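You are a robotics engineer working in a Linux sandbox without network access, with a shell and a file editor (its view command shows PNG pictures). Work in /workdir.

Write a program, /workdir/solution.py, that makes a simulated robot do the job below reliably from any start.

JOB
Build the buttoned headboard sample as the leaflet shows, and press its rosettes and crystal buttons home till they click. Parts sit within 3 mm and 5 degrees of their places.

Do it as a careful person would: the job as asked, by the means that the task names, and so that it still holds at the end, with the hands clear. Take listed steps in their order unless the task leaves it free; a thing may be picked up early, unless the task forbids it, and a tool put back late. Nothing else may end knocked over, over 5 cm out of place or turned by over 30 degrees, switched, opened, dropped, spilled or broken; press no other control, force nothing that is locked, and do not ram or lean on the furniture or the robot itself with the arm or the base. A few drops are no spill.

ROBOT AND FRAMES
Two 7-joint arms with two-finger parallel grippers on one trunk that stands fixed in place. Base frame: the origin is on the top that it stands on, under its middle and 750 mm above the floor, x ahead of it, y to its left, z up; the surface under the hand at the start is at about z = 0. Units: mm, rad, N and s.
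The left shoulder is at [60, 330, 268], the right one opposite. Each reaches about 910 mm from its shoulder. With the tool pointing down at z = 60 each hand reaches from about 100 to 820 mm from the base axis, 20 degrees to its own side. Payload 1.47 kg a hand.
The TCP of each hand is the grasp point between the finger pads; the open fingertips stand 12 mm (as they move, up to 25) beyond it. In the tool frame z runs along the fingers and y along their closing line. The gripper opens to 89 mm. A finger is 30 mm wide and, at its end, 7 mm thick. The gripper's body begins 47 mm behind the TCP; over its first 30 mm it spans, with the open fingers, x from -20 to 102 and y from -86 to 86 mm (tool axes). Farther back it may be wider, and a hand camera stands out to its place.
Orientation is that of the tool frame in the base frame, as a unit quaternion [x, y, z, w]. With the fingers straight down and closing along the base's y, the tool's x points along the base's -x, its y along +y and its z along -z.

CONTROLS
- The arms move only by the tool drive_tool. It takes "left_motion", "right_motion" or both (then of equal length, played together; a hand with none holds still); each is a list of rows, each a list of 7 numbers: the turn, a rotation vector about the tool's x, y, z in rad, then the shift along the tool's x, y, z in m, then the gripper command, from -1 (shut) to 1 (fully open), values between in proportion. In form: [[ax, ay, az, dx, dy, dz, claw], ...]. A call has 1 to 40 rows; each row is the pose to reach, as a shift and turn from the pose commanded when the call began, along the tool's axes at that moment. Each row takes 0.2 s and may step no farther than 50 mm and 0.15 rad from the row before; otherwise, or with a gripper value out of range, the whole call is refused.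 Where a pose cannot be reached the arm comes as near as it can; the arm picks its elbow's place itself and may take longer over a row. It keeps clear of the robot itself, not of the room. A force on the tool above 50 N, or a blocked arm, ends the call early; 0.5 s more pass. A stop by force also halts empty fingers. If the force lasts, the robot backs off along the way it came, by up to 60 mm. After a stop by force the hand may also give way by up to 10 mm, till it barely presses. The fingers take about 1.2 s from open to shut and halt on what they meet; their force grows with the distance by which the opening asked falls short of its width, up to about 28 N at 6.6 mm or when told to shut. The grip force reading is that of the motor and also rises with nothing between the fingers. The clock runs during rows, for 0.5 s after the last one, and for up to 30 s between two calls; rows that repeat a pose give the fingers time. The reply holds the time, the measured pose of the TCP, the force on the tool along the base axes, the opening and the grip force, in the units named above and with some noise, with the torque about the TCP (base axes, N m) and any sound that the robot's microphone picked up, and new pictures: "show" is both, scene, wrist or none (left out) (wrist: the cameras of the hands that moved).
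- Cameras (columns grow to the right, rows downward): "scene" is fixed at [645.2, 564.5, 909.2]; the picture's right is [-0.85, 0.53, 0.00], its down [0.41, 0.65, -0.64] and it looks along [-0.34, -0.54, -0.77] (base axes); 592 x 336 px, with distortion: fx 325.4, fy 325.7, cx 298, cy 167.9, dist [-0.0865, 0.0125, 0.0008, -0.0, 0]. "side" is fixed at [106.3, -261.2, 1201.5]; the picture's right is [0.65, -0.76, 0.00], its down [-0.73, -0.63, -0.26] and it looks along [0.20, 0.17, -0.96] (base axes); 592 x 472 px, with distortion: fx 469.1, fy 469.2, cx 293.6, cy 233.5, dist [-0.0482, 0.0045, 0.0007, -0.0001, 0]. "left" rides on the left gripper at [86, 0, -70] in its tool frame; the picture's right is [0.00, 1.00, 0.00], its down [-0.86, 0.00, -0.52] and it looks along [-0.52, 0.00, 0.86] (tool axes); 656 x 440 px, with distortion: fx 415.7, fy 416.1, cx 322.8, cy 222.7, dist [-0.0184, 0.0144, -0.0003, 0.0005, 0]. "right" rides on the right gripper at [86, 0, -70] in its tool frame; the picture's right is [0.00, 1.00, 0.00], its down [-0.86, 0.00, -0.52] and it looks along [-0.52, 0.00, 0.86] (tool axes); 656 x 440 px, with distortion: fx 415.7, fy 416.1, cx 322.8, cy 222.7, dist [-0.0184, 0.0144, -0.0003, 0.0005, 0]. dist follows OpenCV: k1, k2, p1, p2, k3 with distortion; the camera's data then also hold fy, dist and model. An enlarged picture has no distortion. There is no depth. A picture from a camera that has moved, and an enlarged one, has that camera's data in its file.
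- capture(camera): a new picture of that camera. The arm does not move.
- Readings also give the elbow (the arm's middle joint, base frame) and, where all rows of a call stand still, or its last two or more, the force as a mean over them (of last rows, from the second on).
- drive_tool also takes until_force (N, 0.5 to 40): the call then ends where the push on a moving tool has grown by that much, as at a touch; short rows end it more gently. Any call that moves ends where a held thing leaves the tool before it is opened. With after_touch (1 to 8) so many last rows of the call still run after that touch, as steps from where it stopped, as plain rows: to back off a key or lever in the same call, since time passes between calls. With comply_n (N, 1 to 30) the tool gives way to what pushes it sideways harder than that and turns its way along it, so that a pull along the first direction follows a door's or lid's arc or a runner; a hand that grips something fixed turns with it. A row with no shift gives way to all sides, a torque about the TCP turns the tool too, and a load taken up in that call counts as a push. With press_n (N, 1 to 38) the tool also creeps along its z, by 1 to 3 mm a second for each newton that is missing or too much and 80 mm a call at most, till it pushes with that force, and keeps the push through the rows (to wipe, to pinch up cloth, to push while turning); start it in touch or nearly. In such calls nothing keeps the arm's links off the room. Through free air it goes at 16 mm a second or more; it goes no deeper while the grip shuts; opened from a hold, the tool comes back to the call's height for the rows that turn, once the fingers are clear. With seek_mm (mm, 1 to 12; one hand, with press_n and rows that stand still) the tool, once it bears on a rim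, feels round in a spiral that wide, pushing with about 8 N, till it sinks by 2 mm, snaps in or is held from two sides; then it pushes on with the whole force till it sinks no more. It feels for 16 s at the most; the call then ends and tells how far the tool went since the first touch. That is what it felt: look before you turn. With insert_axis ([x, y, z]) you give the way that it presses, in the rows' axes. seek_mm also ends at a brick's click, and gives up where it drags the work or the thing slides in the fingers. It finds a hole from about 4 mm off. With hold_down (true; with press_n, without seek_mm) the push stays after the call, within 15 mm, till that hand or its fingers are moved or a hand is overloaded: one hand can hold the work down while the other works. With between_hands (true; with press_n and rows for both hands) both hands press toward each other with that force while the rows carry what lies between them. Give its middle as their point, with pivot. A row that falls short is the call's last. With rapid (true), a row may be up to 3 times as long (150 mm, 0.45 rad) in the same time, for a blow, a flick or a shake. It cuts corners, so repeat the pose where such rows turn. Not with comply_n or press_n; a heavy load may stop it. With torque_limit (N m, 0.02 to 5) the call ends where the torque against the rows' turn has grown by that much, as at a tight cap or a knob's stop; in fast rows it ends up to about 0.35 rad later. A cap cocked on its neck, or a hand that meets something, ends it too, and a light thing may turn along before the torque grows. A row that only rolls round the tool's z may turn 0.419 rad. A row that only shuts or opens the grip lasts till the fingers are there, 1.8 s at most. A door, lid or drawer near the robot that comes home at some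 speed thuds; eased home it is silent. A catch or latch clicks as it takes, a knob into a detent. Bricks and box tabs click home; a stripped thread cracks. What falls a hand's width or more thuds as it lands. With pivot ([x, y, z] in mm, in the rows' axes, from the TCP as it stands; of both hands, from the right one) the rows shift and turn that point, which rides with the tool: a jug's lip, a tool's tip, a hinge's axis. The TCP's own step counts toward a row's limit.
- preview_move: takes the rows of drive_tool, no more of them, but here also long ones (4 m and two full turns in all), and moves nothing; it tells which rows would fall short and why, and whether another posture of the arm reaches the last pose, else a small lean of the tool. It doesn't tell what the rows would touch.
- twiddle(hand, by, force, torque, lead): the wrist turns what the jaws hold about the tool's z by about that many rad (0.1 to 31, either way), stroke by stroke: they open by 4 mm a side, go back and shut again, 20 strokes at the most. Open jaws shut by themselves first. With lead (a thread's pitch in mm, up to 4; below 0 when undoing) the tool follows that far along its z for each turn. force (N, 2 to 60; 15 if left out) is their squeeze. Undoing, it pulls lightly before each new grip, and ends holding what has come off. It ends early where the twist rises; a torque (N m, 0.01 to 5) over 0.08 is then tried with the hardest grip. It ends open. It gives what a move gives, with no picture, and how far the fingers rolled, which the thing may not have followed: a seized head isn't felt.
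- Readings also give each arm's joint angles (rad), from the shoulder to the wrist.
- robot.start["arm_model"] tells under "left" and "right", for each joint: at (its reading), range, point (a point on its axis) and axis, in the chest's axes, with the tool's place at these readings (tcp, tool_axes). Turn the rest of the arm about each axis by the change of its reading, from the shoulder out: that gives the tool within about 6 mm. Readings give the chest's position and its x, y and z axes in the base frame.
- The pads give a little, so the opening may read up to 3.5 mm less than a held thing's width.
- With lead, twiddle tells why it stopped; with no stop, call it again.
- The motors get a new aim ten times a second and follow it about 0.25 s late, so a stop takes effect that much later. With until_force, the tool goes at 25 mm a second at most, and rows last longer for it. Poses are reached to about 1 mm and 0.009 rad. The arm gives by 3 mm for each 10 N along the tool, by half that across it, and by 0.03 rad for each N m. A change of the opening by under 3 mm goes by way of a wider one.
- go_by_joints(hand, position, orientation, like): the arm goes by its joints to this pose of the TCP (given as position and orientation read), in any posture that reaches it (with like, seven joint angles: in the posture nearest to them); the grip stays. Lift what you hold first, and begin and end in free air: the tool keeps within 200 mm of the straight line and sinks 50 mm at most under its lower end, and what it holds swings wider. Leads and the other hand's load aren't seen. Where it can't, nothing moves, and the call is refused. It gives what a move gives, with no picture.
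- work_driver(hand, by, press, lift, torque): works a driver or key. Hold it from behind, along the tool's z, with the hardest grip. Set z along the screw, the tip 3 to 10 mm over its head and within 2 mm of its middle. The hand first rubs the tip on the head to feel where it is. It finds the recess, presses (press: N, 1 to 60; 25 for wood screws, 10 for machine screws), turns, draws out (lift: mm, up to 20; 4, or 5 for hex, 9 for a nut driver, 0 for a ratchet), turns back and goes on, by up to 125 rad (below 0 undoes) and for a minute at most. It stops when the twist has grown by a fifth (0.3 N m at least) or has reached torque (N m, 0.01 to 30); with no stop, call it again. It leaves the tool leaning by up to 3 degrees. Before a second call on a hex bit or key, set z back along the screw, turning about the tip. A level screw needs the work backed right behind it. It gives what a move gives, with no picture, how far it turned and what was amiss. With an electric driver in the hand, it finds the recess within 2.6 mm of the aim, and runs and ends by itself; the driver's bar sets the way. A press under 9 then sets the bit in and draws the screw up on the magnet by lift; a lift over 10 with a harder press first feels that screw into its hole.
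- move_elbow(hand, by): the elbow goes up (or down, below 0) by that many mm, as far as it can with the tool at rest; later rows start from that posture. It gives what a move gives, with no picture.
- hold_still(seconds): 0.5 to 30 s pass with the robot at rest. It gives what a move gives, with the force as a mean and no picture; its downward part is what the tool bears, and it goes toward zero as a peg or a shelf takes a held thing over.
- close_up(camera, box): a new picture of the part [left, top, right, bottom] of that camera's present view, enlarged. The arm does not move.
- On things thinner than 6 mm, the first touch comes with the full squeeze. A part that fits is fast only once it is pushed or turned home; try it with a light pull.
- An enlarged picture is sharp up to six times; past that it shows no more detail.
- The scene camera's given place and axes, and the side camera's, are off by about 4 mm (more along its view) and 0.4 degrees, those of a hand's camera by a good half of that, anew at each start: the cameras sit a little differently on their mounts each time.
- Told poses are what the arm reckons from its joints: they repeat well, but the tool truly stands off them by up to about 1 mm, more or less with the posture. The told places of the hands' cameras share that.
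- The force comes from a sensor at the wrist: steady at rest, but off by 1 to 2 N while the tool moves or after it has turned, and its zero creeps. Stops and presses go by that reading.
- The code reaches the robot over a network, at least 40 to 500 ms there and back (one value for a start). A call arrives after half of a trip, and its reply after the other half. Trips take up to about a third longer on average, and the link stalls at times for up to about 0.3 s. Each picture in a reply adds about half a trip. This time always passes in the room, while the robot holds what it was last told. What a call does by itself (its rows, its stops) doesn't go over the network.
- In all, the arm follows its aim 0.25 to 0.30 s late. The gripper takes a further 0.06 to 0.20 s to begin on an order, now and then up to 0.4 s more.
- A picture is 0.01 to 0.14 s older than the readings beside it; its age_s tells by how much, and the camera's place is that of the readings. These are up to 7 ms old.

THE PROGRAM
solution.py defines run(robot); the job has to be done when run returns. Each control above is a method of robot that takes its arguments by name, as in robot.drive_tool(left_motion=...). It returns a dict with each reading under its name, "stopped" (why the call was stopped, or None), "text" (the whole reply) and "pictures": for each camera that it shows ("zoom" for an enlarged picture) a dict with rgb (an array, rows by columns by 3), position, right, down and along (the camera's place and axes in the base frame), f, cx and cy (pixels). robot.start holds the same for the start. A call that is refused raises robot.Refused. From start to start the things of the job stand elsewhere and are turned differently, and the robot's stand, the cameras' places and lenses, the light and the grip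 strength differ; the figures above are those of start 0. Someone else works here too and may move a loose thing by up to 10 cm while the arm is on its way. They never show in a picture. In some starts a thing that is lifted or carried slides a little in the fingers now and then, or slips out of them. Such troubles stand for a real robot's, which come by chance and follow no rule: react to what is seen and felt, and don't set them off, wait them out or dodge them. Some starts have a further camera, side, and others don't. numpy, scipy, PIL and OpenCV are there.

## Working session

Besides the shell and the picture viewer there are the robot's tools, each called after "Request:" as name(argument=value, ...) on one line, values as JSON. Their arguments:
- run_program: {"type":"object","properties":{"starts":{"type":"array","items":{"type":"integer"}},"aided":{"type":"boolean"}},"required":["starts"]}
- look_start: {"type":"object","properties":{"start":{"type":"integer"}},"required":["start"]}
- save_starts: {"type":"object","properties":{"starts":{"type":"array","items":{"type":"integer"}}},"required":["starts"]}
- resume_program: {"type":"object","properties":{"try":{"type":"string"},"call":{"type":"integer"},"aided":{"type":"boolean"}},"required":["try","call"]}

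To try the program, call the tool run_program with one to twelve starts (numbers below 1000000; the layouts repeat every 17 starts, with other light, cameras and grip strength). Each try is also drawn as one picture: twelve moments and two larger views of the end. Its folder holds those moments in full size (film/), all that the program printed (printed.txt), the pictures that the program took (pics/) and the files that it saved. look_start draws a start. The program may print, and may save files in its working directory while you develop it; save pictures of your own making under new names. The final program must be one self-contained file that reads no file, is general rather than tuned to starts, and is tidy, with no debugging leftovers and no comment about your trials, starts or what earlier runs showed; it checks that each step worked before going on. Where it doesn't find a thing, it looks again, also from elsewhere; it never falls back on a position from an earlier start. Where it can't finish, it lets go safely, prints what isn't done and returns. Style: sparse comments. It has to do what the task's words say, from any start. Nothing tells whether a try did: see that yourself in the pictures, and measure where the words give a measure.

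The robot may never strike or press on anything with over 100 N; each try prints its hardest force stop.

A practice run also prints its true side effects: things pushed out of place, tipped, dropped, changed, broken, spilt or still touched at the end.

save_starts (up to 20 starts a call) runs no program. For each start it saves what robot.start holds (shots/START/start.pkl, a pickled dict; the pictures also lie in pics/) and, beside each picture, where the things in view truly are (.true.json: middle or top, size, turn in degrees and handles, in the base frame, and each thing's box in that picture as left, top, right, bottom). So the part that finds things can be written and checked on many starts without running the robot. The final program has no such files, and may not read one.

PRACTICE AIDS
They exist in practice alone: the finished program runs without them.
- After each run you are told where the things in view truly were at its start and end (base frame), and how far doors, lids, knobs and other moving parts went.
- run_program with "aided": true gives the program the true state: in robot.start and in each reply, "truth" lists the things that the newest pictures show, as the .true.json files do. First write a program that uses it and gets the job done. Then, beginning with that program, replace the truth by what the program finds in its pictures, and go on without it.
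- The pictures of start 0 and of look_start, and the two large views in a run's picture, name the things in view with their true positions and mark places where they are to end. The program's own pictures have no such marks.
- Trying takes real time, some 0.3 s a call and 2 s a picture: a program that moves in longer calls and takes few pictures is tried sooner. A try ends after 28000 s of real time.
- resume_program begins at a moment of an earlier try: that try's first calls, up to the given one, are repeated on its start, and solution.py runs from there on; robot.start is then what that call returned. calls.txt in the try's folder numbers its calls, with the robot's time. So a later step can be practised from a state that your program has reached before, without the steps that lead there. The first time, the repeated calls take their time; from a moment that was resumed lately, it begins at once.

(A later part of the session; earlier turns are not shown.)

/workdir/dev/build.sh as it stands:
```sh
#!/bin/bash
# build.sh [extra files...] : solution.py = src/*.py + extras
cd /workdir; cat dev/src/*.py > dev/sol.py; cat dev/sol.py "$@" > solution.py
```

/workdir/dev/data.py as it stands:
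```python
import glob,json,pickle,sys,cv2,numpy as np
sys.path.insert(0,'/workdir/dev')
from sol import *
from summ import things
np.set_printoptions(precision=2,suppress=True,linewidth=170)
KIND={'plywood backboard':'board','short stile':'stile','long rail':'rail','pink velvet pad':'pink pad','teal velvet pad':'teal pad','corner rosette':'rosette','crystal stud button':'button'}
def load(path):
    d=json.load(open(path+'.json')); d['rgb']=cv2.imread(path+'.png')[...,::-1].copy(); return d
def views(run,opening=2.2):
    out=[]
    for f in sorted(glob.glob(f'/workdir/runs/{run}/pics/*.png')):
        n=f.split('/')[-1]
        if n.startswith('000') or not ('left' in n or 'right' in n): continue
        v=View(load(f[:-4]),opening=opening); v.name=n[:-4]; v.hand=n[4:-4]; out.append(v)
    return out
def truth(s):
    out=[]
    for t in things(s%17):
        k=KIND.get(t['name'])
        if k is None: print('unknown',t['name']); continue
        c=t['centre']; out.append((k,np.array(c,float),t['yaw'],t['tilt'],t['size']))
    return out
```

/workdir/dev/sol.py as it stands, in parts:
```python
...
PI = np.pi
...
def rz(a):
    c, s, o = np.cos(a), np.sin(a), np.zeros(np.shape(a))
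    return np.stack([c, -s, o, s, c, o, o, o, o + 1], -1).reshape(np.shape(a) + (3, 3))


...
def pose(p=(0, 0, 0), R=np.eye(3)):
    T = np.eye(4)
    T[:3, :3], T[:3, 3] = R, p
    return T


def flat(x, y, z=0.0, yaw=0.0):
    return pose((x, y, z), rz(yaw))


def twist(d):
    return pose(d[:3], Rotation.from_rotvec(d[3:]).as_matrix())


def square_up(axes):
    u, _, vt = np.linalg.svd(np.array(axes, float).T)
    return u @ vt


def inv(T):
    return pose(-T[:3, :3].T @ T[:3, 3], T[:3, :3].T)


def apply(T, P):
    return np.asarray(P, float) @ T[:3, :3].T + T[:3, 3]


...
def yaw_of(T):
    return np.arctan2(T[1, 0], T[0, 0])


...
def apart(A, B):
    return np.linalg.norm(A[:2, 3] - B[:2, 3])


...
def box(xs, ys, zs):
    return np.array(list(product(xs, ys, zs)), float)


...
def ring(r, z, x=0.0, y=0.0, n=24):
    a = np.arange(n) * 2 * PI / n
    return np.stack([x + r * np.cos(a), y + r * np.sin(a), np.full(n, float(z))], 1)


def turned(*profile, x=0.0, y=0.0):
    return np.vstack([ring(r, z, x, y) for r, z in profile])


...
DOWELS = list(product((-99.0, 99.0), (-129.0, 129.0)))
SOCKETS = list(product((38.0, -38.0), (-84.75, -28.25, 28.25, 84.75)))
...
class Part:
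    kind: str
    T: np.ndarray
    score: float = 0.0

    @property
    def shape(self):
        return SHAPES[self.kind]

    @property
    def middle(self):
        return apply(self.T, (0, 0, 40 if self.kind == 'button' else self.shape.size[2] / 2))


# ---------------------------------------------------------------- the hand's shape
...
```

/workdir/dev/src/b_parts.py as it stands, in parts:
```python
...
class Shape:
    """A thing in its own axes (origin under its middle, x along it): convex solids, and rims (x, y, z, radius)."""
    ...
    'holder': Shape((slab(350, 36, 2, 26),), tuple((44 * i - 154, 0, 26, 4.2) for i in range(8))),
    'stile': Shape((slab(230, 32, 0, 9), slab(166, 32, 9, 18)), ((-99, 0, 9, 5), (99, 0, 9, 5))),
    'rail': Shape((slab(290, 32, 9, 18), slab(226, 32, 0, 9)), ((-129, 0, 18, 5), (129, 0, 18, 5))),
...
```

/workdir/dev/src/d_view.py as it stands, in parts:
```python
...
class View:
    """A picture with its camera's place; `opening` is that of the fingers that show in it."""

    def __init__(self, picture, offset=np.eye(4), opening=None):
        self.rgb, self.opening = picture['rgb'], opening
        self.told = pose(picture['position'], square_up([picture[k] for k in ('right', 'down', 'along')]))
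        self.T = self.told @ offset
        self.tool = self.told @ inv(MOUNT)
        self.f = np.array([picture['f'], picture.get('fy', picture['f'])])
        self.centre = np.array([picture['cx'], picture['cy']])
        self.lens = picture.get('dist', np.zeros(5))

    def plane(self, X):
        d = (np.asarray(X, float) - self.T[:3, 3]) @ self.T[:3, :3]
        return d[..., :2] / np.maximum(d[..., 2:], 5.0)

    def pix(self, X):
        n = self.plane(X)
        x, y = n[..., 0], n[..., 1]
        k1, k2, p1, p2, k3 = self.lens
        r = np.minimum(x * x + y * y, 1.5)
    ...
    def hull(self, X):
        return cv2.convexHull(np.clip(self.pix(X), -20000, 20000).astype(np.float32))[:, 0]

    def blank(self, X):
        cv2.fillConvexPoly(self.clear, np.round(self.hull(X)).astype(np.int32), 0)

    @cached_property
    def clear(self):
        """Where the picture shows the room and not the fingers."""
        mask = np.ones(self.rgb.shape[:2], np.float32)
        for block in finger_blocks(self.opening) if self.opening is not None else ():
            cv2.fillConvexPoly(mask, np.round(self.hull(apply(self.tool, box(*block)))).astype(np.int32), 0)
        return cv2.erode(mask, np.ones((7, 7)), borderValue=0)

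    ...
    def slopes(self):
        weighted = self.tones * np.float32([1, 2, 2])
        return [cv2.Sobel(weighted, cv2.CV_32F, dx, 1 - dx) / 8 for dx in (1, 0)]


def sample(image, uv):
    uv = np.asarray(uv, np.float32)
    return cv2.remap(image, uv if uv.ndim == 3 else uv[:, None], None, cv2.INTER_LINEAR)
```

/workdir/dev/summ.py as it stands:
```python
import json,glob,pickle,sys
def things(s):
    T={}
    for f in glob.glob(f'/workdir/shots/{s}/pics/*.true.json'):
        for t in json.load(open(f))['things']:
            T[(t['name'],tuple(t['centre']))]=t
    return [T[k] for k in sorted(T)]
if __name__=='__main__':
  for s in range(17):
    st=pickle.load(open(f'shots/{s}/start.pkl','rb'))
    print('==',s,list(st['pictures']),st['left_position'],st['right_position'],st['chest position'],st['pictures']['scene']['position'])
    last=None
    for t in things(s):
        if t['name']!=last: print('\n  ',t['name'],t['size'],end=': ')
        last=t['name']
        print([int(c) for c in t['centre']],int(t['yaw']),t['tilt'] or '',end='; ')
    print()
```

View /workdir/dev/m.png

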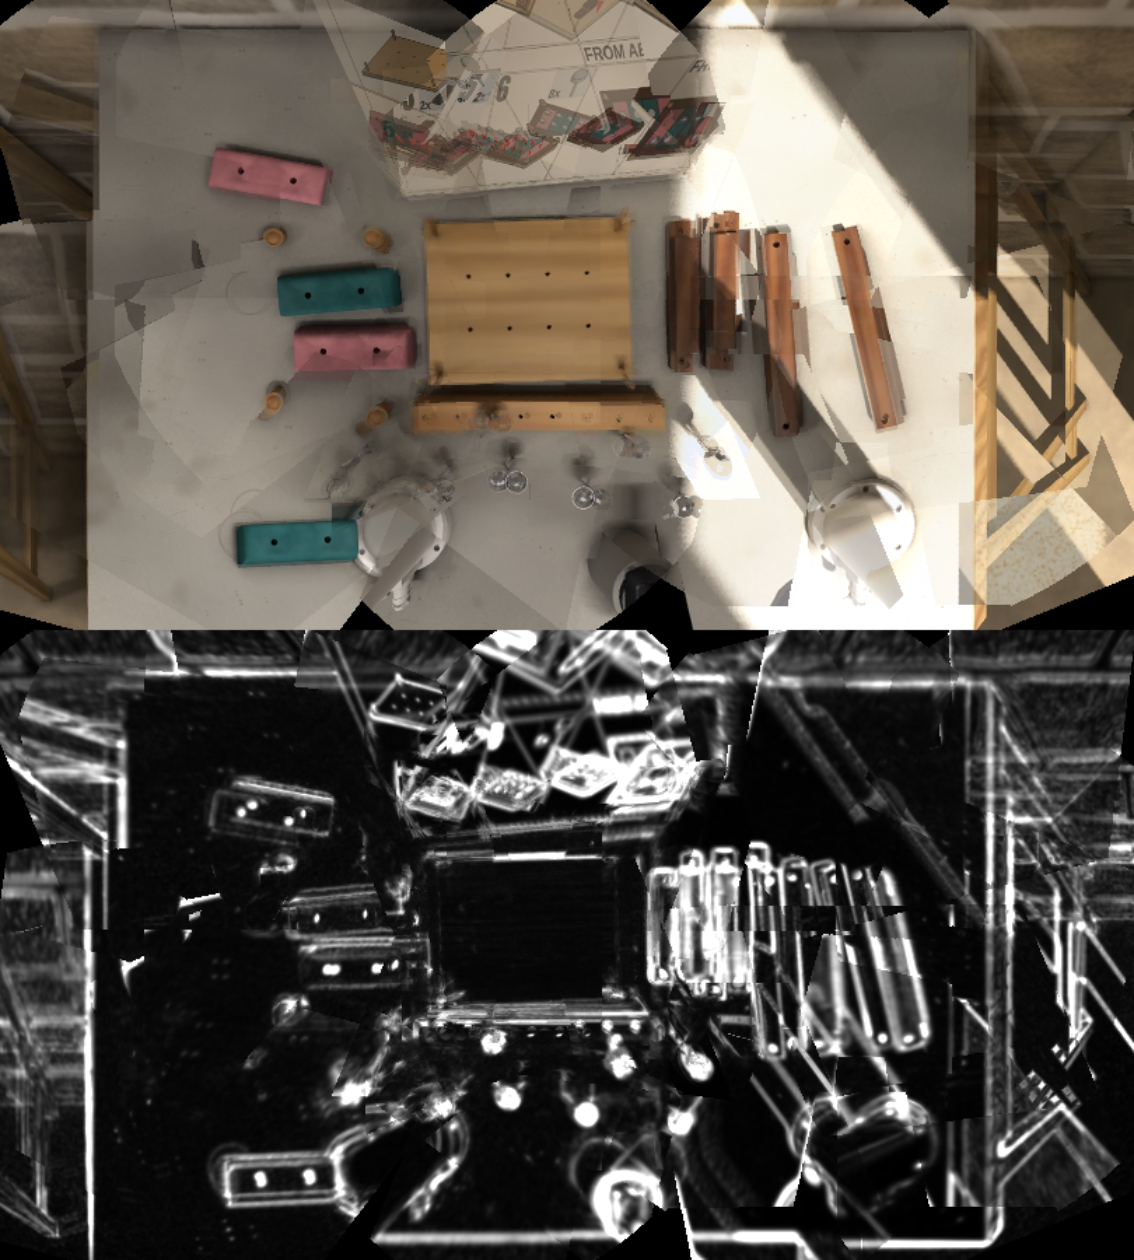

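```bash
cd /workdir; python3 - <<'E'
import re
p='dev/src/d_view.py'; s=open(p).read()
s=s.replace('''    """A picture with its camera's place; `opening` is that of the fingers that show in it."""

    def __init__(self, picture, offset=np.eye(4), opening=None):
        self.rgb, self.opening = picture['rgb'], opening
        self.told = pose(picture['position'], square_up([picture[k] for k in ('right', 'down', 'along')]))
        self.T = self.told @ offset
''','''    """A hand camera's picture. `offset` (how the camera truly sits on its mount) is shared with the hand."""

    def __init__(self, picture, offset, opening):
        self.rgb, self.offset, self.opening = picture['rgb'], offset, opening
        self.told = pose(picture['position'], square_up([picture[k] for k in ('right', 'down', 'along')]))
''')
s=s.replace('''    def plane(self, X):
        d = (np.asarray(X, float) - self.T[:3, 3]) @ self.T[:3, :3]
        return d[..., :2] / np.maximum(d[..., 2:], 5.0)

    def pix(self, X):
        n = self.plane(X)
        x, y = n[..., 0], n[..., 1]
''','''    @property
    def T(self):
        return self.told @ self.offset

    def pix(self, X):
        d = apply(inv(self.T), X)
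        depth = np.maximum(d[..., 2], 5.0)
        x, y = d[..., 0] / depth, d[..., 1] / depth
''')
s=s.replace('''    def blank(self, X):
        cv2.fillConvexPoly(self.clear, np.round(self.hull(X)).astype(np.int32), 0)

''','')
s=s.replace(''' if self.opening is not None else ():''',':')
open(p,'w').write(s)
p='dev/data.py'; s=open(p).read()
s=s.replace("def views(run,opening=2.2):\n    out=[]","def views(run,opening=2.2):\n    out=[]; off={'left':np.eye(4),'right':np.eye(4)}").replace("v=View(load(f[:-4]),opening=opening)","v=View(load(f[:-4]),off[n[4:-4]],opening)").replace("if n.startswith('000') or not ('left' in n or 'right' in n)","if n.startswith('000') or n[4:-4] not in off")
open(p,'w').write(s)
E
cat > dev/src/e_fit.py <<'E'
# ---------------------------------------------------------------- fitting outlines to pictures

def within(hull, uv, margin):
    side = np.roll(hull, -1, 0) - hull
    outward = side[:, ::-1] * (1, -1) / (np.linalg.norm(side, axis=1, keepdims=True) + 1e-9)
    return (uv @ outward.T - (hull * outward).sum(1)).max(1) < margin


def outline(view, part, others=()):
    """Points on the part's visible silhouette and rims, and the picture's normals there."""
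    solids = [apply(part.T, solid) for solid in part.shape.solids]
    points, tangents = [], []
    for solid in solids:
        uv = view.pix(solid).astype(np.float32)
        a = cv2.convexHull(uv, returnPoints=False)[:, 0]
        b = np.roll(a, -1)
        way = np.r_[0, np.cumsum(np.linalg.norm(uv[b] - uv[a], axis=1).clip(1e-3, 900))]
        at = np.interp(np.arange(1, way[-1], np.clip(way[-1] / 160, 2, 7)), way, np.arange(len(way)))
        i = at.astype(int)
        along = solid[b[i]] - solid[a[i]]
        P = solid[a[i]] + (at - i)[:, None] * along
        shown = np.ones(len(P), bool)
        for other in solids:
            if other is not solid:
                shown &= ~within(view.hull(other), view.pix(P), -0.3)
        points.append(P[shown])
        tangents.append(along[shown])
    if part.T[:3, 2] @ (view.T[:3, 3] - part.middle) > 0:
        for x, y, z, r in part.shape.rims:
            spokes = ring(1, 0, n=24 if r < 8 else 48)
            points.append(apply(part.T, (x, y, z) + r * spokes))
            tangents.append(spokes @ (part.T[:3, :3] @ rz(PI / 2)).T)
    P, along = np.vstack(points + [np.zeros((0, 3))]), np.vstack(tangents + [np.zeros((0, 3))])
    uv = view.pix(P)
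    shown = sample(view.clear, uv)[:, 0] > 0.99
    for other in others:
        if other is not part and apart(other.T, part.T) < 60 + (other.shape.size.max() + part.shape.size.max()) / 2:
            for solid in other.shape.solids:
                solid = apply(other.T, solid)
                shown &= ~((P[:, 2] < solid[:, 2].max() - 1) & within(view.hull(solid), uv, 2))
    along = view.pix(P + along / np.linalg.norm(along, axis=1, keepdims=True) * 0.1) - uv
    return P[shown], (along[:, ::-1] * (1, -1) / (np.linalg.norm(along, axis=1, keepdims=True) + 1e-9))[shown]


def edge_strength(view, uv, normals, offsets):
    """How strongly the picture changes along each normal, at so many pixels from uv."""
    at = uv[:, None] + offsets[..., None] * normals[:, None]
    gx, gy = (sample(slope, at) for slope in view.slopes)
    across = ((gx * normals[:, None, :1] + gy * normals[:, None, 1:]) ** 2).sum(2)
    return across ** 1.5 / ((gx * gx + gy * gy).sum(2) + 1e-9)


def read_edges(views, parts, others, frame, span, reach):
    """For outline points: pixels moved by each freedom of `frame`, and the edge profile across the outline."""
    rates, profiles = [np.zeros((0, len(np.flatnonzero(span))))], [np.zeros((0, len(reach)))]
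    for view, part in product(views, parts):
        P, normals = outline(view, part, others)
        if len(P):
            uv = view.pix(P)
            nudges = [frame @ twist(0.01 * step) @ inv(frame) for step in np.diag(span) if step.any()]
            rates.append(np.stack([((view.pix(apply(D, P)) - uv) * normals).sum(1) * 100 for D in nudges], 1))
            profiles.append(edge_strength(view, uv, normals, np.tile(reach, (len(P), 1))))
    return np.vstack(rates), np.vstack(profiles)


def search_edges(rates, profiles):
    """The move, in units of the span, that lays most of the outline on edges."""
    rng, middle = np.random.default_rng(0), profiles.shape[1] // 2
    votes = profiles / (profiles + 0.03)
    best = np.zeros(rates.shape[1])
    spread = np.sqrt((rates ** 2).sum(1).mean())
    for scale in (1.0, 0.4, 0.15):
        field = gaussian_filter1d(votes, max(0.6, 0.09 * scale * spread), axis=1, mode='constant')
        moves = best + scale * rng.uniform(-1, 1, (1200, len(best))) * np.linspace(0, 1, 1200)[:, None] ** 0.15
        at = np.clip(np.rint(rates @ moves.T).astype(int) + middle, 0, 2 * middle)
        best = moves[(np.take_along_axis(field, at, 1).mean(0) - 0.01 * (moves ** 2).mean(1)).argmax()]
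    return best


def fit(views, parts, span, others=(), frame=None, search=True):
    """Moves the parts as one onto the pictures' edges, by about `span` (shift and turn in `frame`) at the most.

    Returns the move, the share of the outline that then lies on edges, and the number of outline points in view.
    """
    frame = pose(parts[0].middle) if frame is None else frame
    span, moved, share, count = np.array(span, float), np.zeros(6), 0.0, 0
    near = np.arange(-2.5, 2.6, 0.5)
    for stage in range(0 if search else 1, 4):
        D = frame @ twist(moved) @ inv(frame)
        shifted = {part: Part(part.kind, D @ part.T) for part in parts}
        rates, profiles = read_edges(views, shifted.values(), [shifted.get(p, p) for p in others], D @ frame, span,
                                     near if stage else np.arange(-48.0, 49))
        count = len(rates)
        if count < 20:
            return np.eye(4), 0.0, count
        if stage == 0:
            step = search_edges(rates[::1 + count // 700], profiles[::1 + count // 700])
        else:
            peak = (profiles * np.exp(-near ** 2 / 18))[:, 1:-1].argmax(1) + 1
            a, b, c = (profiles[np.arange(count), peak + k] for k in (-1, 0, 1))
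            gap = near[peak] + 0.25 * np.clip((c - a) / np.maximum(2 * b - a - c, 1e-6), -1, 1)
            trust = b ** 2 / (b ** 2 + 0.02 ** 2) * ((b >= a) & (b >= c))
            step = np.zeros(rates.shape[1])
            for _ in range(6):
                weight = trust / (1 + ((gap - rates @ step) / 0.7) ** 2)
                step = np.linalg.solve(rates.T @ (rates * weight[:, None]) + 4 * np.eye(len(step)),
                                       rates.T @ (weight * gap) - 4 * moved[span > 0] / span[span > 0])
            share = np.mean(trust / (1 + ((gap - rates @ step) / 1.5) ** 4))
        moved[span > 0] += step * span[span > 0]
    return frame @ twist(moved) @ inv(frame), share, count


E
python3 - <<'E'
p='/workdir/dev/src/d_view.py'; s=open(p).read()
s=s.replace('''    uv = np.asarray(uv, np.float32)
    return cv2.remap(image, uv if uv.ndim == 3 else uv[:, None], None, cv2.INTER_LINEAR)''','''    uv = np.asarray(uv, np.float32)
    if not len(uv):
        return np.zeros((0, 1) + image.shape[2:])
    return cv2.remap(image, uv if uv.ndim == 3 else uv[:, None], None, cv2.INTER_LINEAR)''')
open(p,'w').write(s)
E
cat >> dev/data.py <<'E'
def tparts(s):
    out=[]
    for k,c,yaw,tilt,size in truth(s):
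        a=np.radians(yaw)+(PI/2 if k=='board' or 'pad' in k else 0)
        out.append(Part(k,flat(c[0],c[1],(c[2]-25 if k=='button' else 0),a)))
    return out
def overlay(v,parts,others=(),k=2,crop=False,pad=25):
    im=cv2.resize(v.rgb[...,::-1],None,fx=k,fy=k,interpolation=cv2.INTER_CUBIC).copy(); U=[]
    for p in parts:
        P,n=outline(v,p,others); uv=v.pix(P); U.append(uv)
        for u in uv: cv2.circle(im,tuple(np.round(((u+.5)*k-.5)*16).astype(int)),12,(0,255,0),-1,cv2.LINE_AA,4)
    if crop:
        U=np.vstack(U)
        if not len(U): return np.zeros((10,10,3),np.uint8)
        a=np.maximum((U.min(0)-pad)*k,0).astype(int); b=((U.max(0)+pad)*k).astype(int); im=im[a[1]:b[1],a[0]:b[0]]
    return im
def sheet(ims,cols=4,w=320,h=None,labels=None,name='/workdir/dev/m.png'):
    h=h or w; rows=(len(ims)+cols-1)//cols; out=np.zeros((rows*h,cols*w,3),np.uint8)
    for i,im in enumerate(ims):
        k=min(w/im.shape[1],h/im.shape[0]); im=cv2.resize(im,(max(1,int(im.shape[1]*k)),max(1,int(im.shape[0]*k))),interpolation=cv2.INTER_AREA if k<1 else cv2.INTER_CUBIC)
        y,x=i//cols*h,i%cols*w; out[y:y+im.shape[0],x:x+im.shape[1]]=im
        if labels: cv2.putText(out,str(labels[i]),(x+2,y+12),cv2.FONT_HERSHEY_SIMPLEX,.42,(0,255,255),1,cv2.LINE_AA)
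    cv2.imwrite(name,out)
E
cat > dev/t3.py <<'E'
from data import *
import time
for s in range(9):
    V=views(f'009_start{s}'); b=[p for p in tparts(s) if p.kind=='board'][0]
    for h in ('left','right'):
        C=[v for v in V if v.hand==h][-3:]; seen=[]
        t0=time.time()
        for v in C:
            D,q,n=fit([v],[b],(8,8,0,0,0,.04)); p=Part('board',D@b.T)
            D,q,n=fit([v],[p],(3,3,4,.01,.01,.01)); p=Part('board',D@p.T)
            X=np.array([(x,y,18) for x,y in SOCKETS+DOWELS]); uv=v.pix(apply(p.T,X)); ok=sample(v.clear,uv)[:,0]>.99
            seen.append((v,X[ok],uv[ok],q))
        def res(x):
            C[0].offset[:]=twist(x[:6]); T=b.T@flat(x[6],x[7],0,x[8])
            return np.concatenate([(v.pix(apply(T,X))-uv).ravel() for v,X,uv,q in seen]+[x[:3]/10,x[3:6]/.02])
        r=least_squares(res,np.zeros(9),x_scale=[1,1,1,.003,.003,.003,1,1,.01]); x=r.x; res(x); T=b.T@flat(x[6],x[7],0,x[8])
        print(s,h,x[:3],x[3:6]*1000,'rms %.2f'%np.sqrt((r.fun**2).mean()),'board',T[:2,3],'%.2f'%np.degrees(yaw_of(T)),np.array([e[3] for e in seen]),'%.1fs'%(time.time()-t0))
    if s==3: sheet([overlay(v,[Part('board',T)])*(cv2.resize(v.clear,None,fx=2,fy=2)[...,None]>.5).astype(np.uint8)//2+overlay(v,[Part('board',T)])//2 for v in C[:2]],2,656,440)
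E
bash dev/build.sh; cd dev; python3 t3.py
```

```text
0 left [ 0.65 -0.45  1.23] [-0.12 -2.13  1.78] rms 0.28 board [479.03 -82.89] 0.30 [0.87 0.7  0.75] 0.2s
0 right [ 0.26 -0.06 -0.62] [-0.96  5.25 -1.09] rms 0.36 board [477.92 -83.36] 0.73 [0.77 0.6  0.62] 0.2s
1 left [-1.98  0.47 -1.37] [-0.63  1.07  2.1 ] rms 0.19 board [465.8   -6.97] 5.62 [0.89 0.76 0.81] 0.2s
1 right [-1.68 -0.81 -0.03] [0.14 2.03 2.74] rms 0.38 board [464.62  -7.52] 5.42 [0.75 0.6  0.58] 0.2s
2 left [1.62 0.05 5.54] [ 0.29  2.1  -2.9 ] rms 0.21 board [372.35 239.03] -1.08 [0.81 0.65 0.68] 0.2s
2 right [ 0.44 -3.94  0.31] [ 1.4  -0.84  2.62] rms 0.56 board [373.38 237.8 ] -1.39 [0.68 0.54 0.59] 0.2s
3 left [-1.91  1.18 -4.59] [0.94 1.69 1.83] rms 0.12 board [390.44 146.08] 1.82 [0.89 0.83 0.83] 0.2s
3 right [ 2.22  1.03 -2.8 ] [2.19 1.49 0.2 ] rms 0.12 board [390.28 144.92] 1.57 [0.89 0.81 0.85] 0.2s
4 left [-0.08 -0.33 -1.45] [ 1.97 -1.14 -1.26] rms 0.32 board [454.2    7.24] -5.27 [0.86 0.7  0.72] 0.2s
4 right [ 1.04 -0.49  0.84] [-1.78 -1.55  0.25] rms 0.22 board [453.98   7.22] -5.58 [0.85 0.68 0.71] 0.2s
5 left [-1.   -0.16  3.96] [ 2.22 -2.21  0.17] rms 0.16 board [454.32   3.44] -1.74 [0.81 0.66 0.69] 0.2s
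5 right [-0.65 -0.77  0.78] [ 2.63 -1.96 -0.89] rms 0.29 board [454.71   4.35] -1.92 [0.79 0.6  0.63] 0.2s
6 left [-0.74  1.12  4.57] [  0.79   4.56 -11.23] rms 0.88 board [468.48   6.04] -4.31 [0.66 0.53 0.61] 0.2s
6 right [ 0.1  -2.39 -3.94] [-0.38 -0.32  1.77] rms 0.32 board [469.     4.66] -5.08 [0.8  0.61 0.69] 0.2s
7 left [ 2.69 -1.27 -0.49] [-3.41  1.64 -6.21] rms 0.27 board [449.71 281.67] 0.00 [0.7  0.55 0.6 ] 0.2s
7 right [ 0.33  2.25 -4.04] [ 3.51  1.44 -1.29] rms 0.29 board [448.19 282.44] -0.09 [0.74 0.68 0.65] 0.2s
8 left [ 1.18 -0.11  0.89] [ 1.05 -0.85 -4.42] rms 0.34 board [ 441.1  -105.29] -0.99 [0.84 0.73 0.77] 0.2s
8 right [ 0.16 -1.09  3.27] [-1.9  -2.93 -3.72] rms 0.66 board [ 441.33 -106.51] -1.53 [0.7  0.6  0.64] 0.2s
```

View /workdir/dev/m.png

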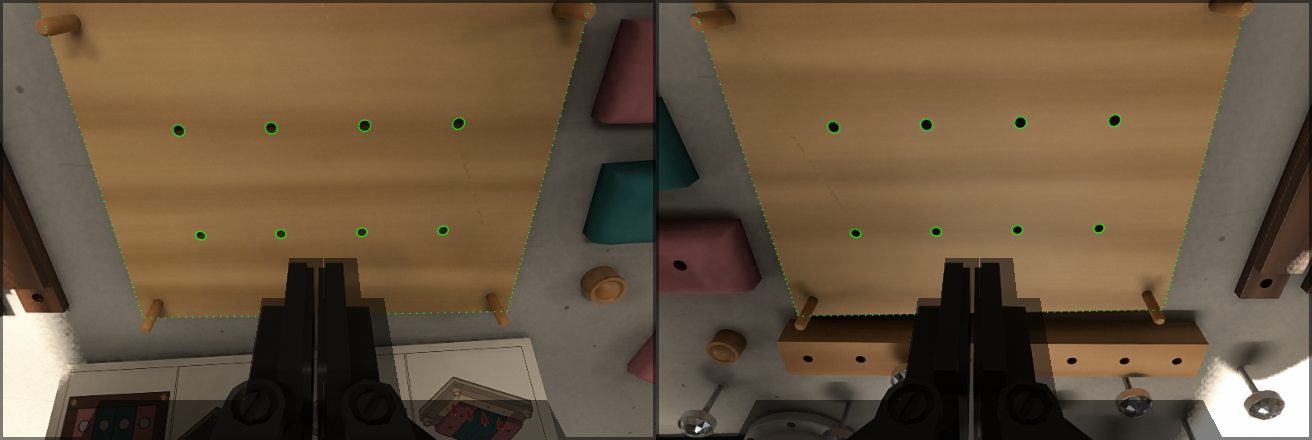

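```bash
cd /workdir; python3 - <<'E'
p='/workdir/dev/src/d_view.py'; s=open(p).read()
s=s.replace('''        weighted = self.tones * np.float32([1, 2, 2])
        return [cv2.Sobel(weighted, cv2.CV_32F, dx, 1 - dx) / 8 for dx in (1, 0)]''','''        fine, level = (cv2.GaussianBlur(self.rgb.astype(np.float32), (0, 0), blur) + 8 for blur in (0.6, 5))
        mix = np.float32([[1 / 3, 1 / 3, 1 / 3], [2, -2, 0], [0, 2, -2]])
        return [cv2.transform(cv2.Sobel(fine, cv2.CV_32F, dx, 1 - dx) / (8 * level), mix) for dx in (1, 0)]''')
open(p,'w').write(s)
E
bash dev/build.sh; cd dev; sed -i 's/^    if s==3.*//' t3.py; python3 t3.py | cut -c1-110; cat > t4.py <<'E'
from data import *
# residual per outline piece after 6dof fit
for s in (0,3,6,8):
    V=views(f'009_start{s}'); b=[p for p in tparts(s) if p.kind=='board'][0]
    for v in [v for v in V if v.hand=='left'][-3:]+V[-3:]:
        D,q,n=fit([v],[b],(8,8,0,0,0,.04)); p=Part('board',D@b.T)
        D,q,n=fit([v],[p],(3,3,4,.01,.01,.01)); p=Part('board',D@p.T)
        P,nn=outline(v,p); uv=v.pix(P); near=np.arange(-3,3.1,.25); pr=edge_strength(v,uv,nn,np.tile(near,(len(P),1))); g=near[pr.argmax(1)]
        L=apply(inv(p.T),P); c=v.pix(p.middle)
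        out=[]
        for name,m in (('x+',L[:,0]>114.9),('x-',L[:,0]<-114.9),('y+',L[:,1]>144.9),('y-',L[:,1]<-144.9),('holes',np.abs(L[:,0])<50)):
            if name=='holes': m=m&(np.abs(L[:,1])<100)
            if m.sum()>5: out.append('%s z%.0f %.2f(%.2f) e%.2f'%(name,np.median(L[m,2]),np.median(g[m]),g[m].std(),np.median(pr[m].max(1))))
        print(s,v.name,' | '.join(out))
E
python3 t4.py
```

```text
0 left [ 0.57 -0.24  1.2 ] [-0.05 -1.65  0.66] rms 0.12 board [479.13 -82.74] 0.34 [0.92 0.91 0.93] 0.3s
0 right [ 0.85  0.11 -0.64] [-0.96  2.55  3.45] rms 0.17 board [478.28 -83.06] 0.40 [0.86 0.83 0.83] 0.3s
1 left [-1.6   0.38 -1.49] [-1.    0.22  1.17] rms 0.15 board [465.74  -6.86] 5.64 [0.91 0.91 0.92] 0.2s
1 right [-1.2  -1.34 -0.29] [-1.5   1.26  0.66] rms 0.15 board [464.54  -7.2 ] 5.47 [0.86 0.77 0.81] 0.2s
2 left [1.32 0.58 5.57] [ 1.2   2.47 -0.67] rms 0.13 board [372.45 238.94] -1.18 [0.91 0.9  0.9 ] 0.3s
2 right [ 0.53 -3.32  0.39] [ 2.48 -0.4  -0.78] rms 0.18 board [373.37 238.29] -1.25 [0.82 0.75 0.79] 0.3s
3 left [-2.14  1.07 -4.72] [0.43 2.37 2.05] rms 0.11 board [390.43 146.11] 1.82 [0.9  0.93 0.92] 0.3s
3 right [ 2.1   1.18 -2.86] [ 2.37  2.01 -0.37] rms 0.14 board [390.34 144.99] 1.61 [0.93 0.93 0.93] 0.3s
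4 left [-0.64 -0.57 -1.66] [ 1.55  0.09 -0.08] rms 0.18 board [454.29   7.19] -5.30 [0.91 0.91 0.9 ] 0.3s
4 right [-0.09 -0.98  0.63] [-3.28  1.38  2.08] rms 0.11 board [453.89   7.07] -5.59 [0.91 0.9  0.9 ] 0.3s
5 left [-0.96 -0.84  3.69] [ 0.31 -2.09 -0.88] rms 0.15 board [454.14   3.54] -1.66 [0.86 0.88 0.91] 0.3s
5 right [-0.39 -1.56  0.4 ] [ 0.76 -2.19 -2.41] rms 0.28 board [454.35   4.39] -1.82 [0.88 0.84 0.85] 0.2s
6 left [0.79 0.19 4.09] [-1.87 -1.33 -2.62] rms 0.16 board [468.17   5.82] -4.93 [0.84 0.76 0.78] 0.2s
6 right [ 0.16 -2.84 -4.23] [-1.43  0.1   0.68] rms 0.11 board [468.74   4.75] -4.99 [0.86 0.85 0.86] 0.2s
7 left [ 2.22 -0.3  -0.29] [-2.19  1.92 -1.52] rms 0.14 board [449.91 281.67] -0.22 [0.81 0.79 0.83] 0.2s
7 right [ 0.44  1.85 -4.27] [ 2.21  0.64 -0.15] rms 0.16 board [448.25 282.34] -0.16 [0.83 0.75 0.85] 0.3s
8 left [1.35 0.14 0.81] [ 1.38 -1.63 -3.13] rms 0.17 board [ 441.21 -105.14] -1.07 [0.89 0.9  0.88] 0.2s
8 right [-0.28 -0.79  3.18] [-1.87 -2.09 -0.84] rms 0.13 board [ 441.63 -106.46] -1.67 [0.9  0.81 0.83] 0.2s
0 026_left x+ z18 0.00(0.78) e0.22 | y+ z18 0.00(0.38) e0.20 | y- z18 0.00(0.32) e0.20 | holes z18 0.25(0.24) e0.35
0 028_left x- z18 -0.25(0.53) e0.14 | y+ z18 0.00(0.64) e0.15 | y- z18 0.00(0.49) e0.19 | holes z18 0.25(0.23) e0.46
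0 031_left x+ z18 0.12(0.25) e0.34 | x- z18 0.00(0.23) e0.15 | y+ z18 0.25(1.07) e0.17 | holes z18 0.50(0.24) e0.43
0 047_right x+ z18 0.25(0.90) e0.22 | y+ z18 0.00(0.47) e0.19 | y- z18 0.00(0.56) e0.19 | holes z18 0.50(0.24) e0.29
0 049_right x- z18 0.12(0.58) e0.14 | y+ z18 0.25(0.56) e0.15 | y- z18 0.00(0.65) e0.17 | holes z18 0.50(0.23) e0.38
0 052_right x+ z18 0.00(0.26) e0.28 | x- z18 0.00(0.29) e0.15 | y+ z18 0.00(0.80) e0.17 | holes z18 0.50(0.29) e0.36
3 026_left x+ z18 0.00(0.84) e0.21 | y+ z18 0.00(0.48) e0.21 | y- z18 0.00(0.65) e0.20 | holes z18 0.25(0.22) e0.40
3 028_left x- z18 0.00(0.72) e0.64 | y+ z18 0.00(0.43) e0.19 | y- z18 0.00(0.65) e0.17 | holes z18 0.25(0.22) e0.49
3 031_left x+ z18 0.00(0.20) e0.30 | x- z18 0.00(0.21) e0.24 | y+ z18 0.00(0.66) e0.21 | holes z18 0.25(0.24) e0.46
3 047_right x+ z18 0.00(0.92) e0.21 | y+ z18 0.00(0.64) e0.21 | y- z18 0.00(0.50) e0.20 | holes z18 0.25(0.23) e0.40
3 049_right x- z18 0.00(0.57) e0.62 | y+ z18 0.00(0.30) e0.19 | y- z18 0.00(0.51) e0.18 | holes z18 0.25(0.22) e0.48
3 052_right x+ z18 0.00(0.22) e0.29 | x- z18 0.00(0.22) e0.23 | y+ z18 0.25(0.85) e0.21 | holes z18 0.25(0.23) e0.46
6 027_left x+ z18 0.00(0.79) e0.19 | y+ z18 0.00(0.31) e0.18 | y- z18 0.00(0.23) e0.18 | holes z18 0.50(0.27) e0.26
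6 029_left x- z18 -0.25(0.75) e0.13 | y+ z18 0.00(0.49) e0.13 | y- z18 0.00(0.47) e0.16 | holes z18 0.75(0.30) e0.35
6 032_left x+ z18 0.00(0.28) e0.26 | x- z18 0.25(0.21) e0.12 | y+ z18 0.00(0.56) e0.20 | holes z18 0.75(0.40) e0.34
6 049_right x+ z18 0.00(0.79) e0.20 | x- z3 0.00(0.31) e0.18 | y+ z18 0.00(0.26) e0.19 | y- z18 0.00(0.34) e0.19 | holes z18 0.50(0.24) e0.31
6 051_right x+ z3 0.00(0.35) e0.35 | x- z18 -0.12(0.83) e0.14 | y+ z18 0.00(0.24) e0.16 | y- z18 0.00(0.45) e0.17 | holes z18 0.50(0.29) e0.41
6 054_right x+ z18 0.00(0.25) e0.27 | x- z18 0.00(0.22) e0.13 | y+ z18 0.00(0.61) e0.21 | holes z18 0.50(0.29) e0.40
8 026_left x+ z18 0.00(0.62) e0.21 | y+ z18 0.00(0.37) e0.21 | y- z18 0.00(0.31) e0.22 | holes z18 0.25(0.23) e0.36
8 028_left x- z18 0.00(0.78) e0.52 | y+ z18 0.00(0.37) e0.16 | y- z18 0.00(0.49) e0.21 | holes z18 0.25(0.24) e0.45
8 031_left x+ z18 0.00(0.23) e0.30 | x- z18 0.00(0.22) e0.19 | y+ z18 0.25(1.00) e0.22 | holes z18 0.50(0.23) e0.43
8 048_right x+ z18 0.00(0.78) e0.19 | y+ z18 0.00(0.40) e0.19 | y- z18 0.00(0.51) e0.20 | holes z18 0.50(0.25) e0.29
8 050_right x- z18 0.00(0.68) e0.46 | y+ z18 0.00(0.28) e0.16 | y- z18 0.00(0.65) e0.19 | holes z18 0.75(0.24) e0.38
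8 053_right x+ z18 0.00(0.24) e0.23 | x- z18 0.00(0.23) e0.19 | y+ z18 0.00(1.02) e0.21 | holes z18 0.50(0.29) e0.37
```

```bash
cd /workdir/dev; cat >> data.py <<'E'
def calibrated(s,run='009'):
    V=views(f'{run}_start{s}'); b=[p for p in tparts(s) if p.kind=='board'][0]
    for h in ('left','right'):
        C=[v for v in V if v.hand==h][-3:]; seen=[]
        for v in C:
            D,q,n=fit([v],[b],(8,8,0,0,0,.04)); p=Part('board',D@b.T)
            D,q,n=fit([v],[p],(3,3,4,.01,.01,.01)); p=Part('board',D@p.T)
            X=np.array([(x,y,18) for x,y in SOCKETS+DOWELS]); uv=v.pix(apply(p.T,X)); ok=sample(v.clear,uv)[:,0]>.99
            seen.append((v,X[ok],uv[ok],q))
        def res(x):
            C[0].offset[:]=twist(x[:6]); T=b.T@flat(x[6],x[7],0,x[8])
            return np.concatenate([(v.pix(apply(T,X))-uv).ravel() for v,X,uv,q in seen]+[x[:3]/10,x[3:6]/.02])
        x=least_squares(res,np.zeros(9),x_scale=[1,1,1,.003,.003,.003,1,1,.01]).x; res(x)
    for v in V: v.__dict__.pop('clear',None)
    return V,Part('board',b.T@flat(x[6],x[7],0,x[8]))
E
cat > t5.py <<'E'
from data import *
ims=[];lab=[]
for s in (0,2,3,6):
    V,b=calibrated(s)
    for p in tparts(s):
        if p.kind!='button': continue
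        W=[v for v in V if sample(v.clear,v.pix(apply(p.T,p.shape.points))).min()>.99]
        W.sort(key=lambda v:np.linalg.norm(v.T[:3,3]-p.middle))
        D,q,n=fit(W[:4],[p],(4,4,4,.3,.3,0)); f=Part('button',D@p.T)
        print(s,len(W),p.T[:3,3],f.T[:3,3],'tilt %.1f'%np.degrees(np.arccos(f.T[2,2])),'q %.2f'%q,n)
        for v in W[:3]:
            ims.append(overlay(v,[f],k=5,crop=True,pad=8)); lab.append(f'{s} {v.name}')
sheet(ims,9,145,labels=lab)
E
python3 t5.py
```

```text
0 2 [161. -13.   0.] [159.6  -12.11  -2.31] tilt 1.7 q 0.63 307
0 2 [ 184. -280.    0.] [ 183.2  -274.9    -1.92] tilt 5.6 q 0.64 309
0 4 [265.  74.   0.] [264.59  76.43  -0.37] tilt 2.4 q 0.59 697
2 2 [ 49. 551.   0.] [ 48.77 549.66  -1.63] tilt 1.9 q 0.71 318
2 4 [200. 430.   0.] [196.28 432.1   -0.65] tilt 2.9 q 0.64 679
2 5 [205. 231.  -2.] [207.95 234.09  -2.08] tilt 11.1 q 0.42 761
3 2 [148. 176.   0.] [151.09 175.03  -1.11] tilt 4.8 q 0.66 322
3 2 [160. 393.   0.] [156.2  394.31   0.66] tilt 3.2 q 0.63 316
3 6 [230. 196.   6.] [227.88 196.52   4.49] tilt 2.5 q 0.60 713
6 2 [143. 189.   0.] [143.62 190.44  -1.69] tilt 2.6 q 0.58 326
6 3 [197. 201.   0.] [196.79 201.13   0.31] tilt 0.6 q 0.58 486
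6 5 [282. 137.   6.] [284.77 129.88   4.95] tilt 14.4 q 0.51 714
```

View /workdir/dev/m.png

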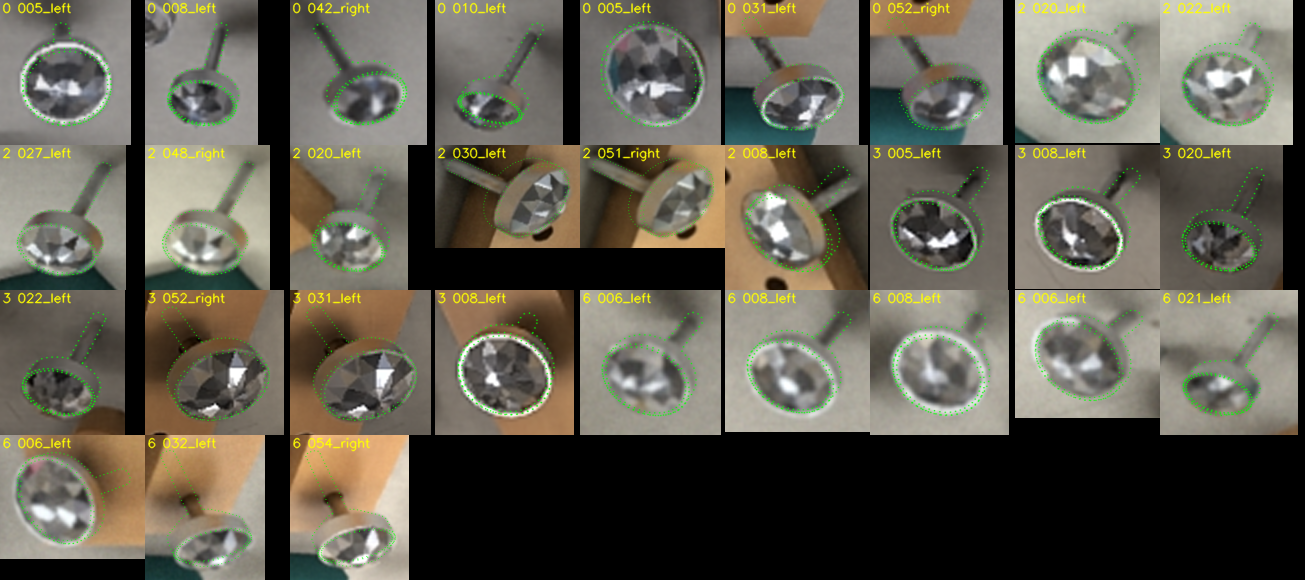

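```bash
cd /workdir
cd dev; cat > t6.py <<'E'
from data import *
# holder + leaflet + rosette + pad close looks
ims=[];lab=[]
for s in (0,3,7):
    V,b=calibrated(s)
    xs=np.arange(330,-260,-1.);ys=np.arange(330,-330,-1.)
    X,Y=np.meshgrid(xs,ys,indexing='ij'); 
    import warnings; warnings.simplefilter('ignore')
    Z=np.where(X>120,np.maximum(0,(X-141)*1.732),26)
    st=[]
    for v in V:
        P=np.dstack([X,Y,Z])+[*b.T[:2,3],0]; uv=v.pix(P); ok=(sample(v.clear,uv)>.99)&(apply(inv(v.T),P)[...,2]>50)
        a=sample(v.rgb,uv).astype(np.float32); a[~ok]=np.nan; st.append(a)
    im=np.nan_to_num(np.nanmedian(st,0)).astype(np.uint8)[...,::-1].copy()
    cv2.line(im,(120,330-141),(540,330-141),(0,0,255),1)
    ims.append(im); lab.append(f'{s} {np.degrees(yaw_of(b.T)):.1f}')
sheet(ims,3,440,400,labels=lab)
E
python3 t6.py
```

```text
(no output)
```

View /workdir/dev/m.png

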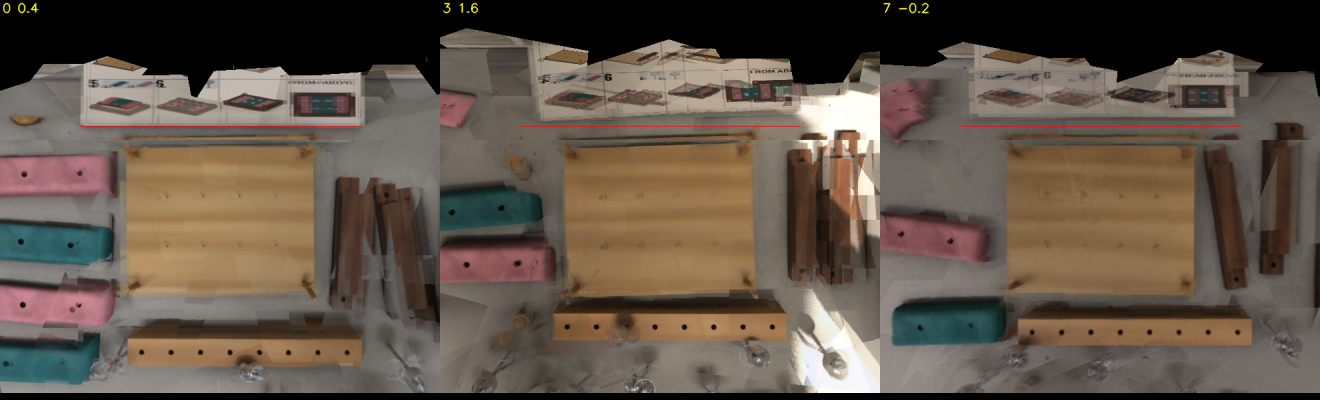

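```bash
cd /workdir; python3 - <<'E'
p='/workdir/dev/src/b_parts.py'; s=open(p).read()
s=s.replace("""    'stile': Shape(""","""    'leaflet': Shape((np.vstack([box((0,), (-210, 210), (0,)), box((153, 156), (-210, 210), (268,))]),)),
    'arm base': Shape((turned((63, 0), (63, 12)), turned((48, 0), (48, 330)), box((-125, -40), (-16, 16), (20, 60)))),
    'pole': Shape((turned((45, 0), (45, 90), x=-5), box((-60, 90), (-26, 26), (0, 100)), turned((22, 0), (22, 900), x=20))),
    'stile': Shape(""")
open(p,'w').write(s)
E
cat > dev/t7.py <<'E'
from data import *
ims=[];lab=[]
for s in range(9):
    V,b=calibrated(s)
    p=Part('leaflet',flat(b.T[0,3]+150,b.T[1,3]))
    W=[v for v in V if len(outline(v,p)[0])>30 and apply(inv(v.T),p.T[:3,3])[2]>100]
    D,q,n=fit(W,[p],(25,45,0,0,0,.1),frame=p.T); p.T=D@p.T
    print(s,len(W),p.T[:2,3]-b.T[:2,3],np.degrees([yaw_of(p.T),yaw_of(b.T)]),q,n)
    if s in (3,):
        F=[Part('arm base',flat(60,330)),Part('arm base',flat(60,-330)),Part('pole',flat(0,0)),p]
        for v in V[:13]:
            im=v.rgb[...,::-1].copy()
            for f in F:
                for so in f.shape.solids: cv2.polylines(im,[v.hull(apply(f.T,so)).astype(np.int32)],True,(0,255,0),1)
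            ims.append(im); lab.append(v.name)
sheet(ims[:12],3,437,293,labels=lab)
E
bash dev/build.sh; cd dev; python3 t7.py
```

```text
0 8 [142.24   0.21] [0.12 0.4 ] 0.5411993927589189 679
1 8 [126.94  16.61] [5.92 5.47] 0.24090479969935572 676
2 10 [160.62  49.77] [-1.02 -1.25] 0.41326284394198715 828
3 9 [172.95 -26.77] [6.1  1.61] 0.38879615581208526 727
4 8 [179.71 -16.7 ] [-1.53 -5.59] 0.5885614266363126 652
5 8 [157.17 -17.65] [ 4.75 -1.82] 0.5952563947614945 685
6 8 [161.16 -16.28] [ 1.25 -4.99] 0.5153670950792816 675
7 11 [170.22  -1.09] [ 0.6  -0.16] 0.5585976827986443 773
8 8 [126.33  18.06] [-0.6  -1.67] 0.30144232811497684 728
```

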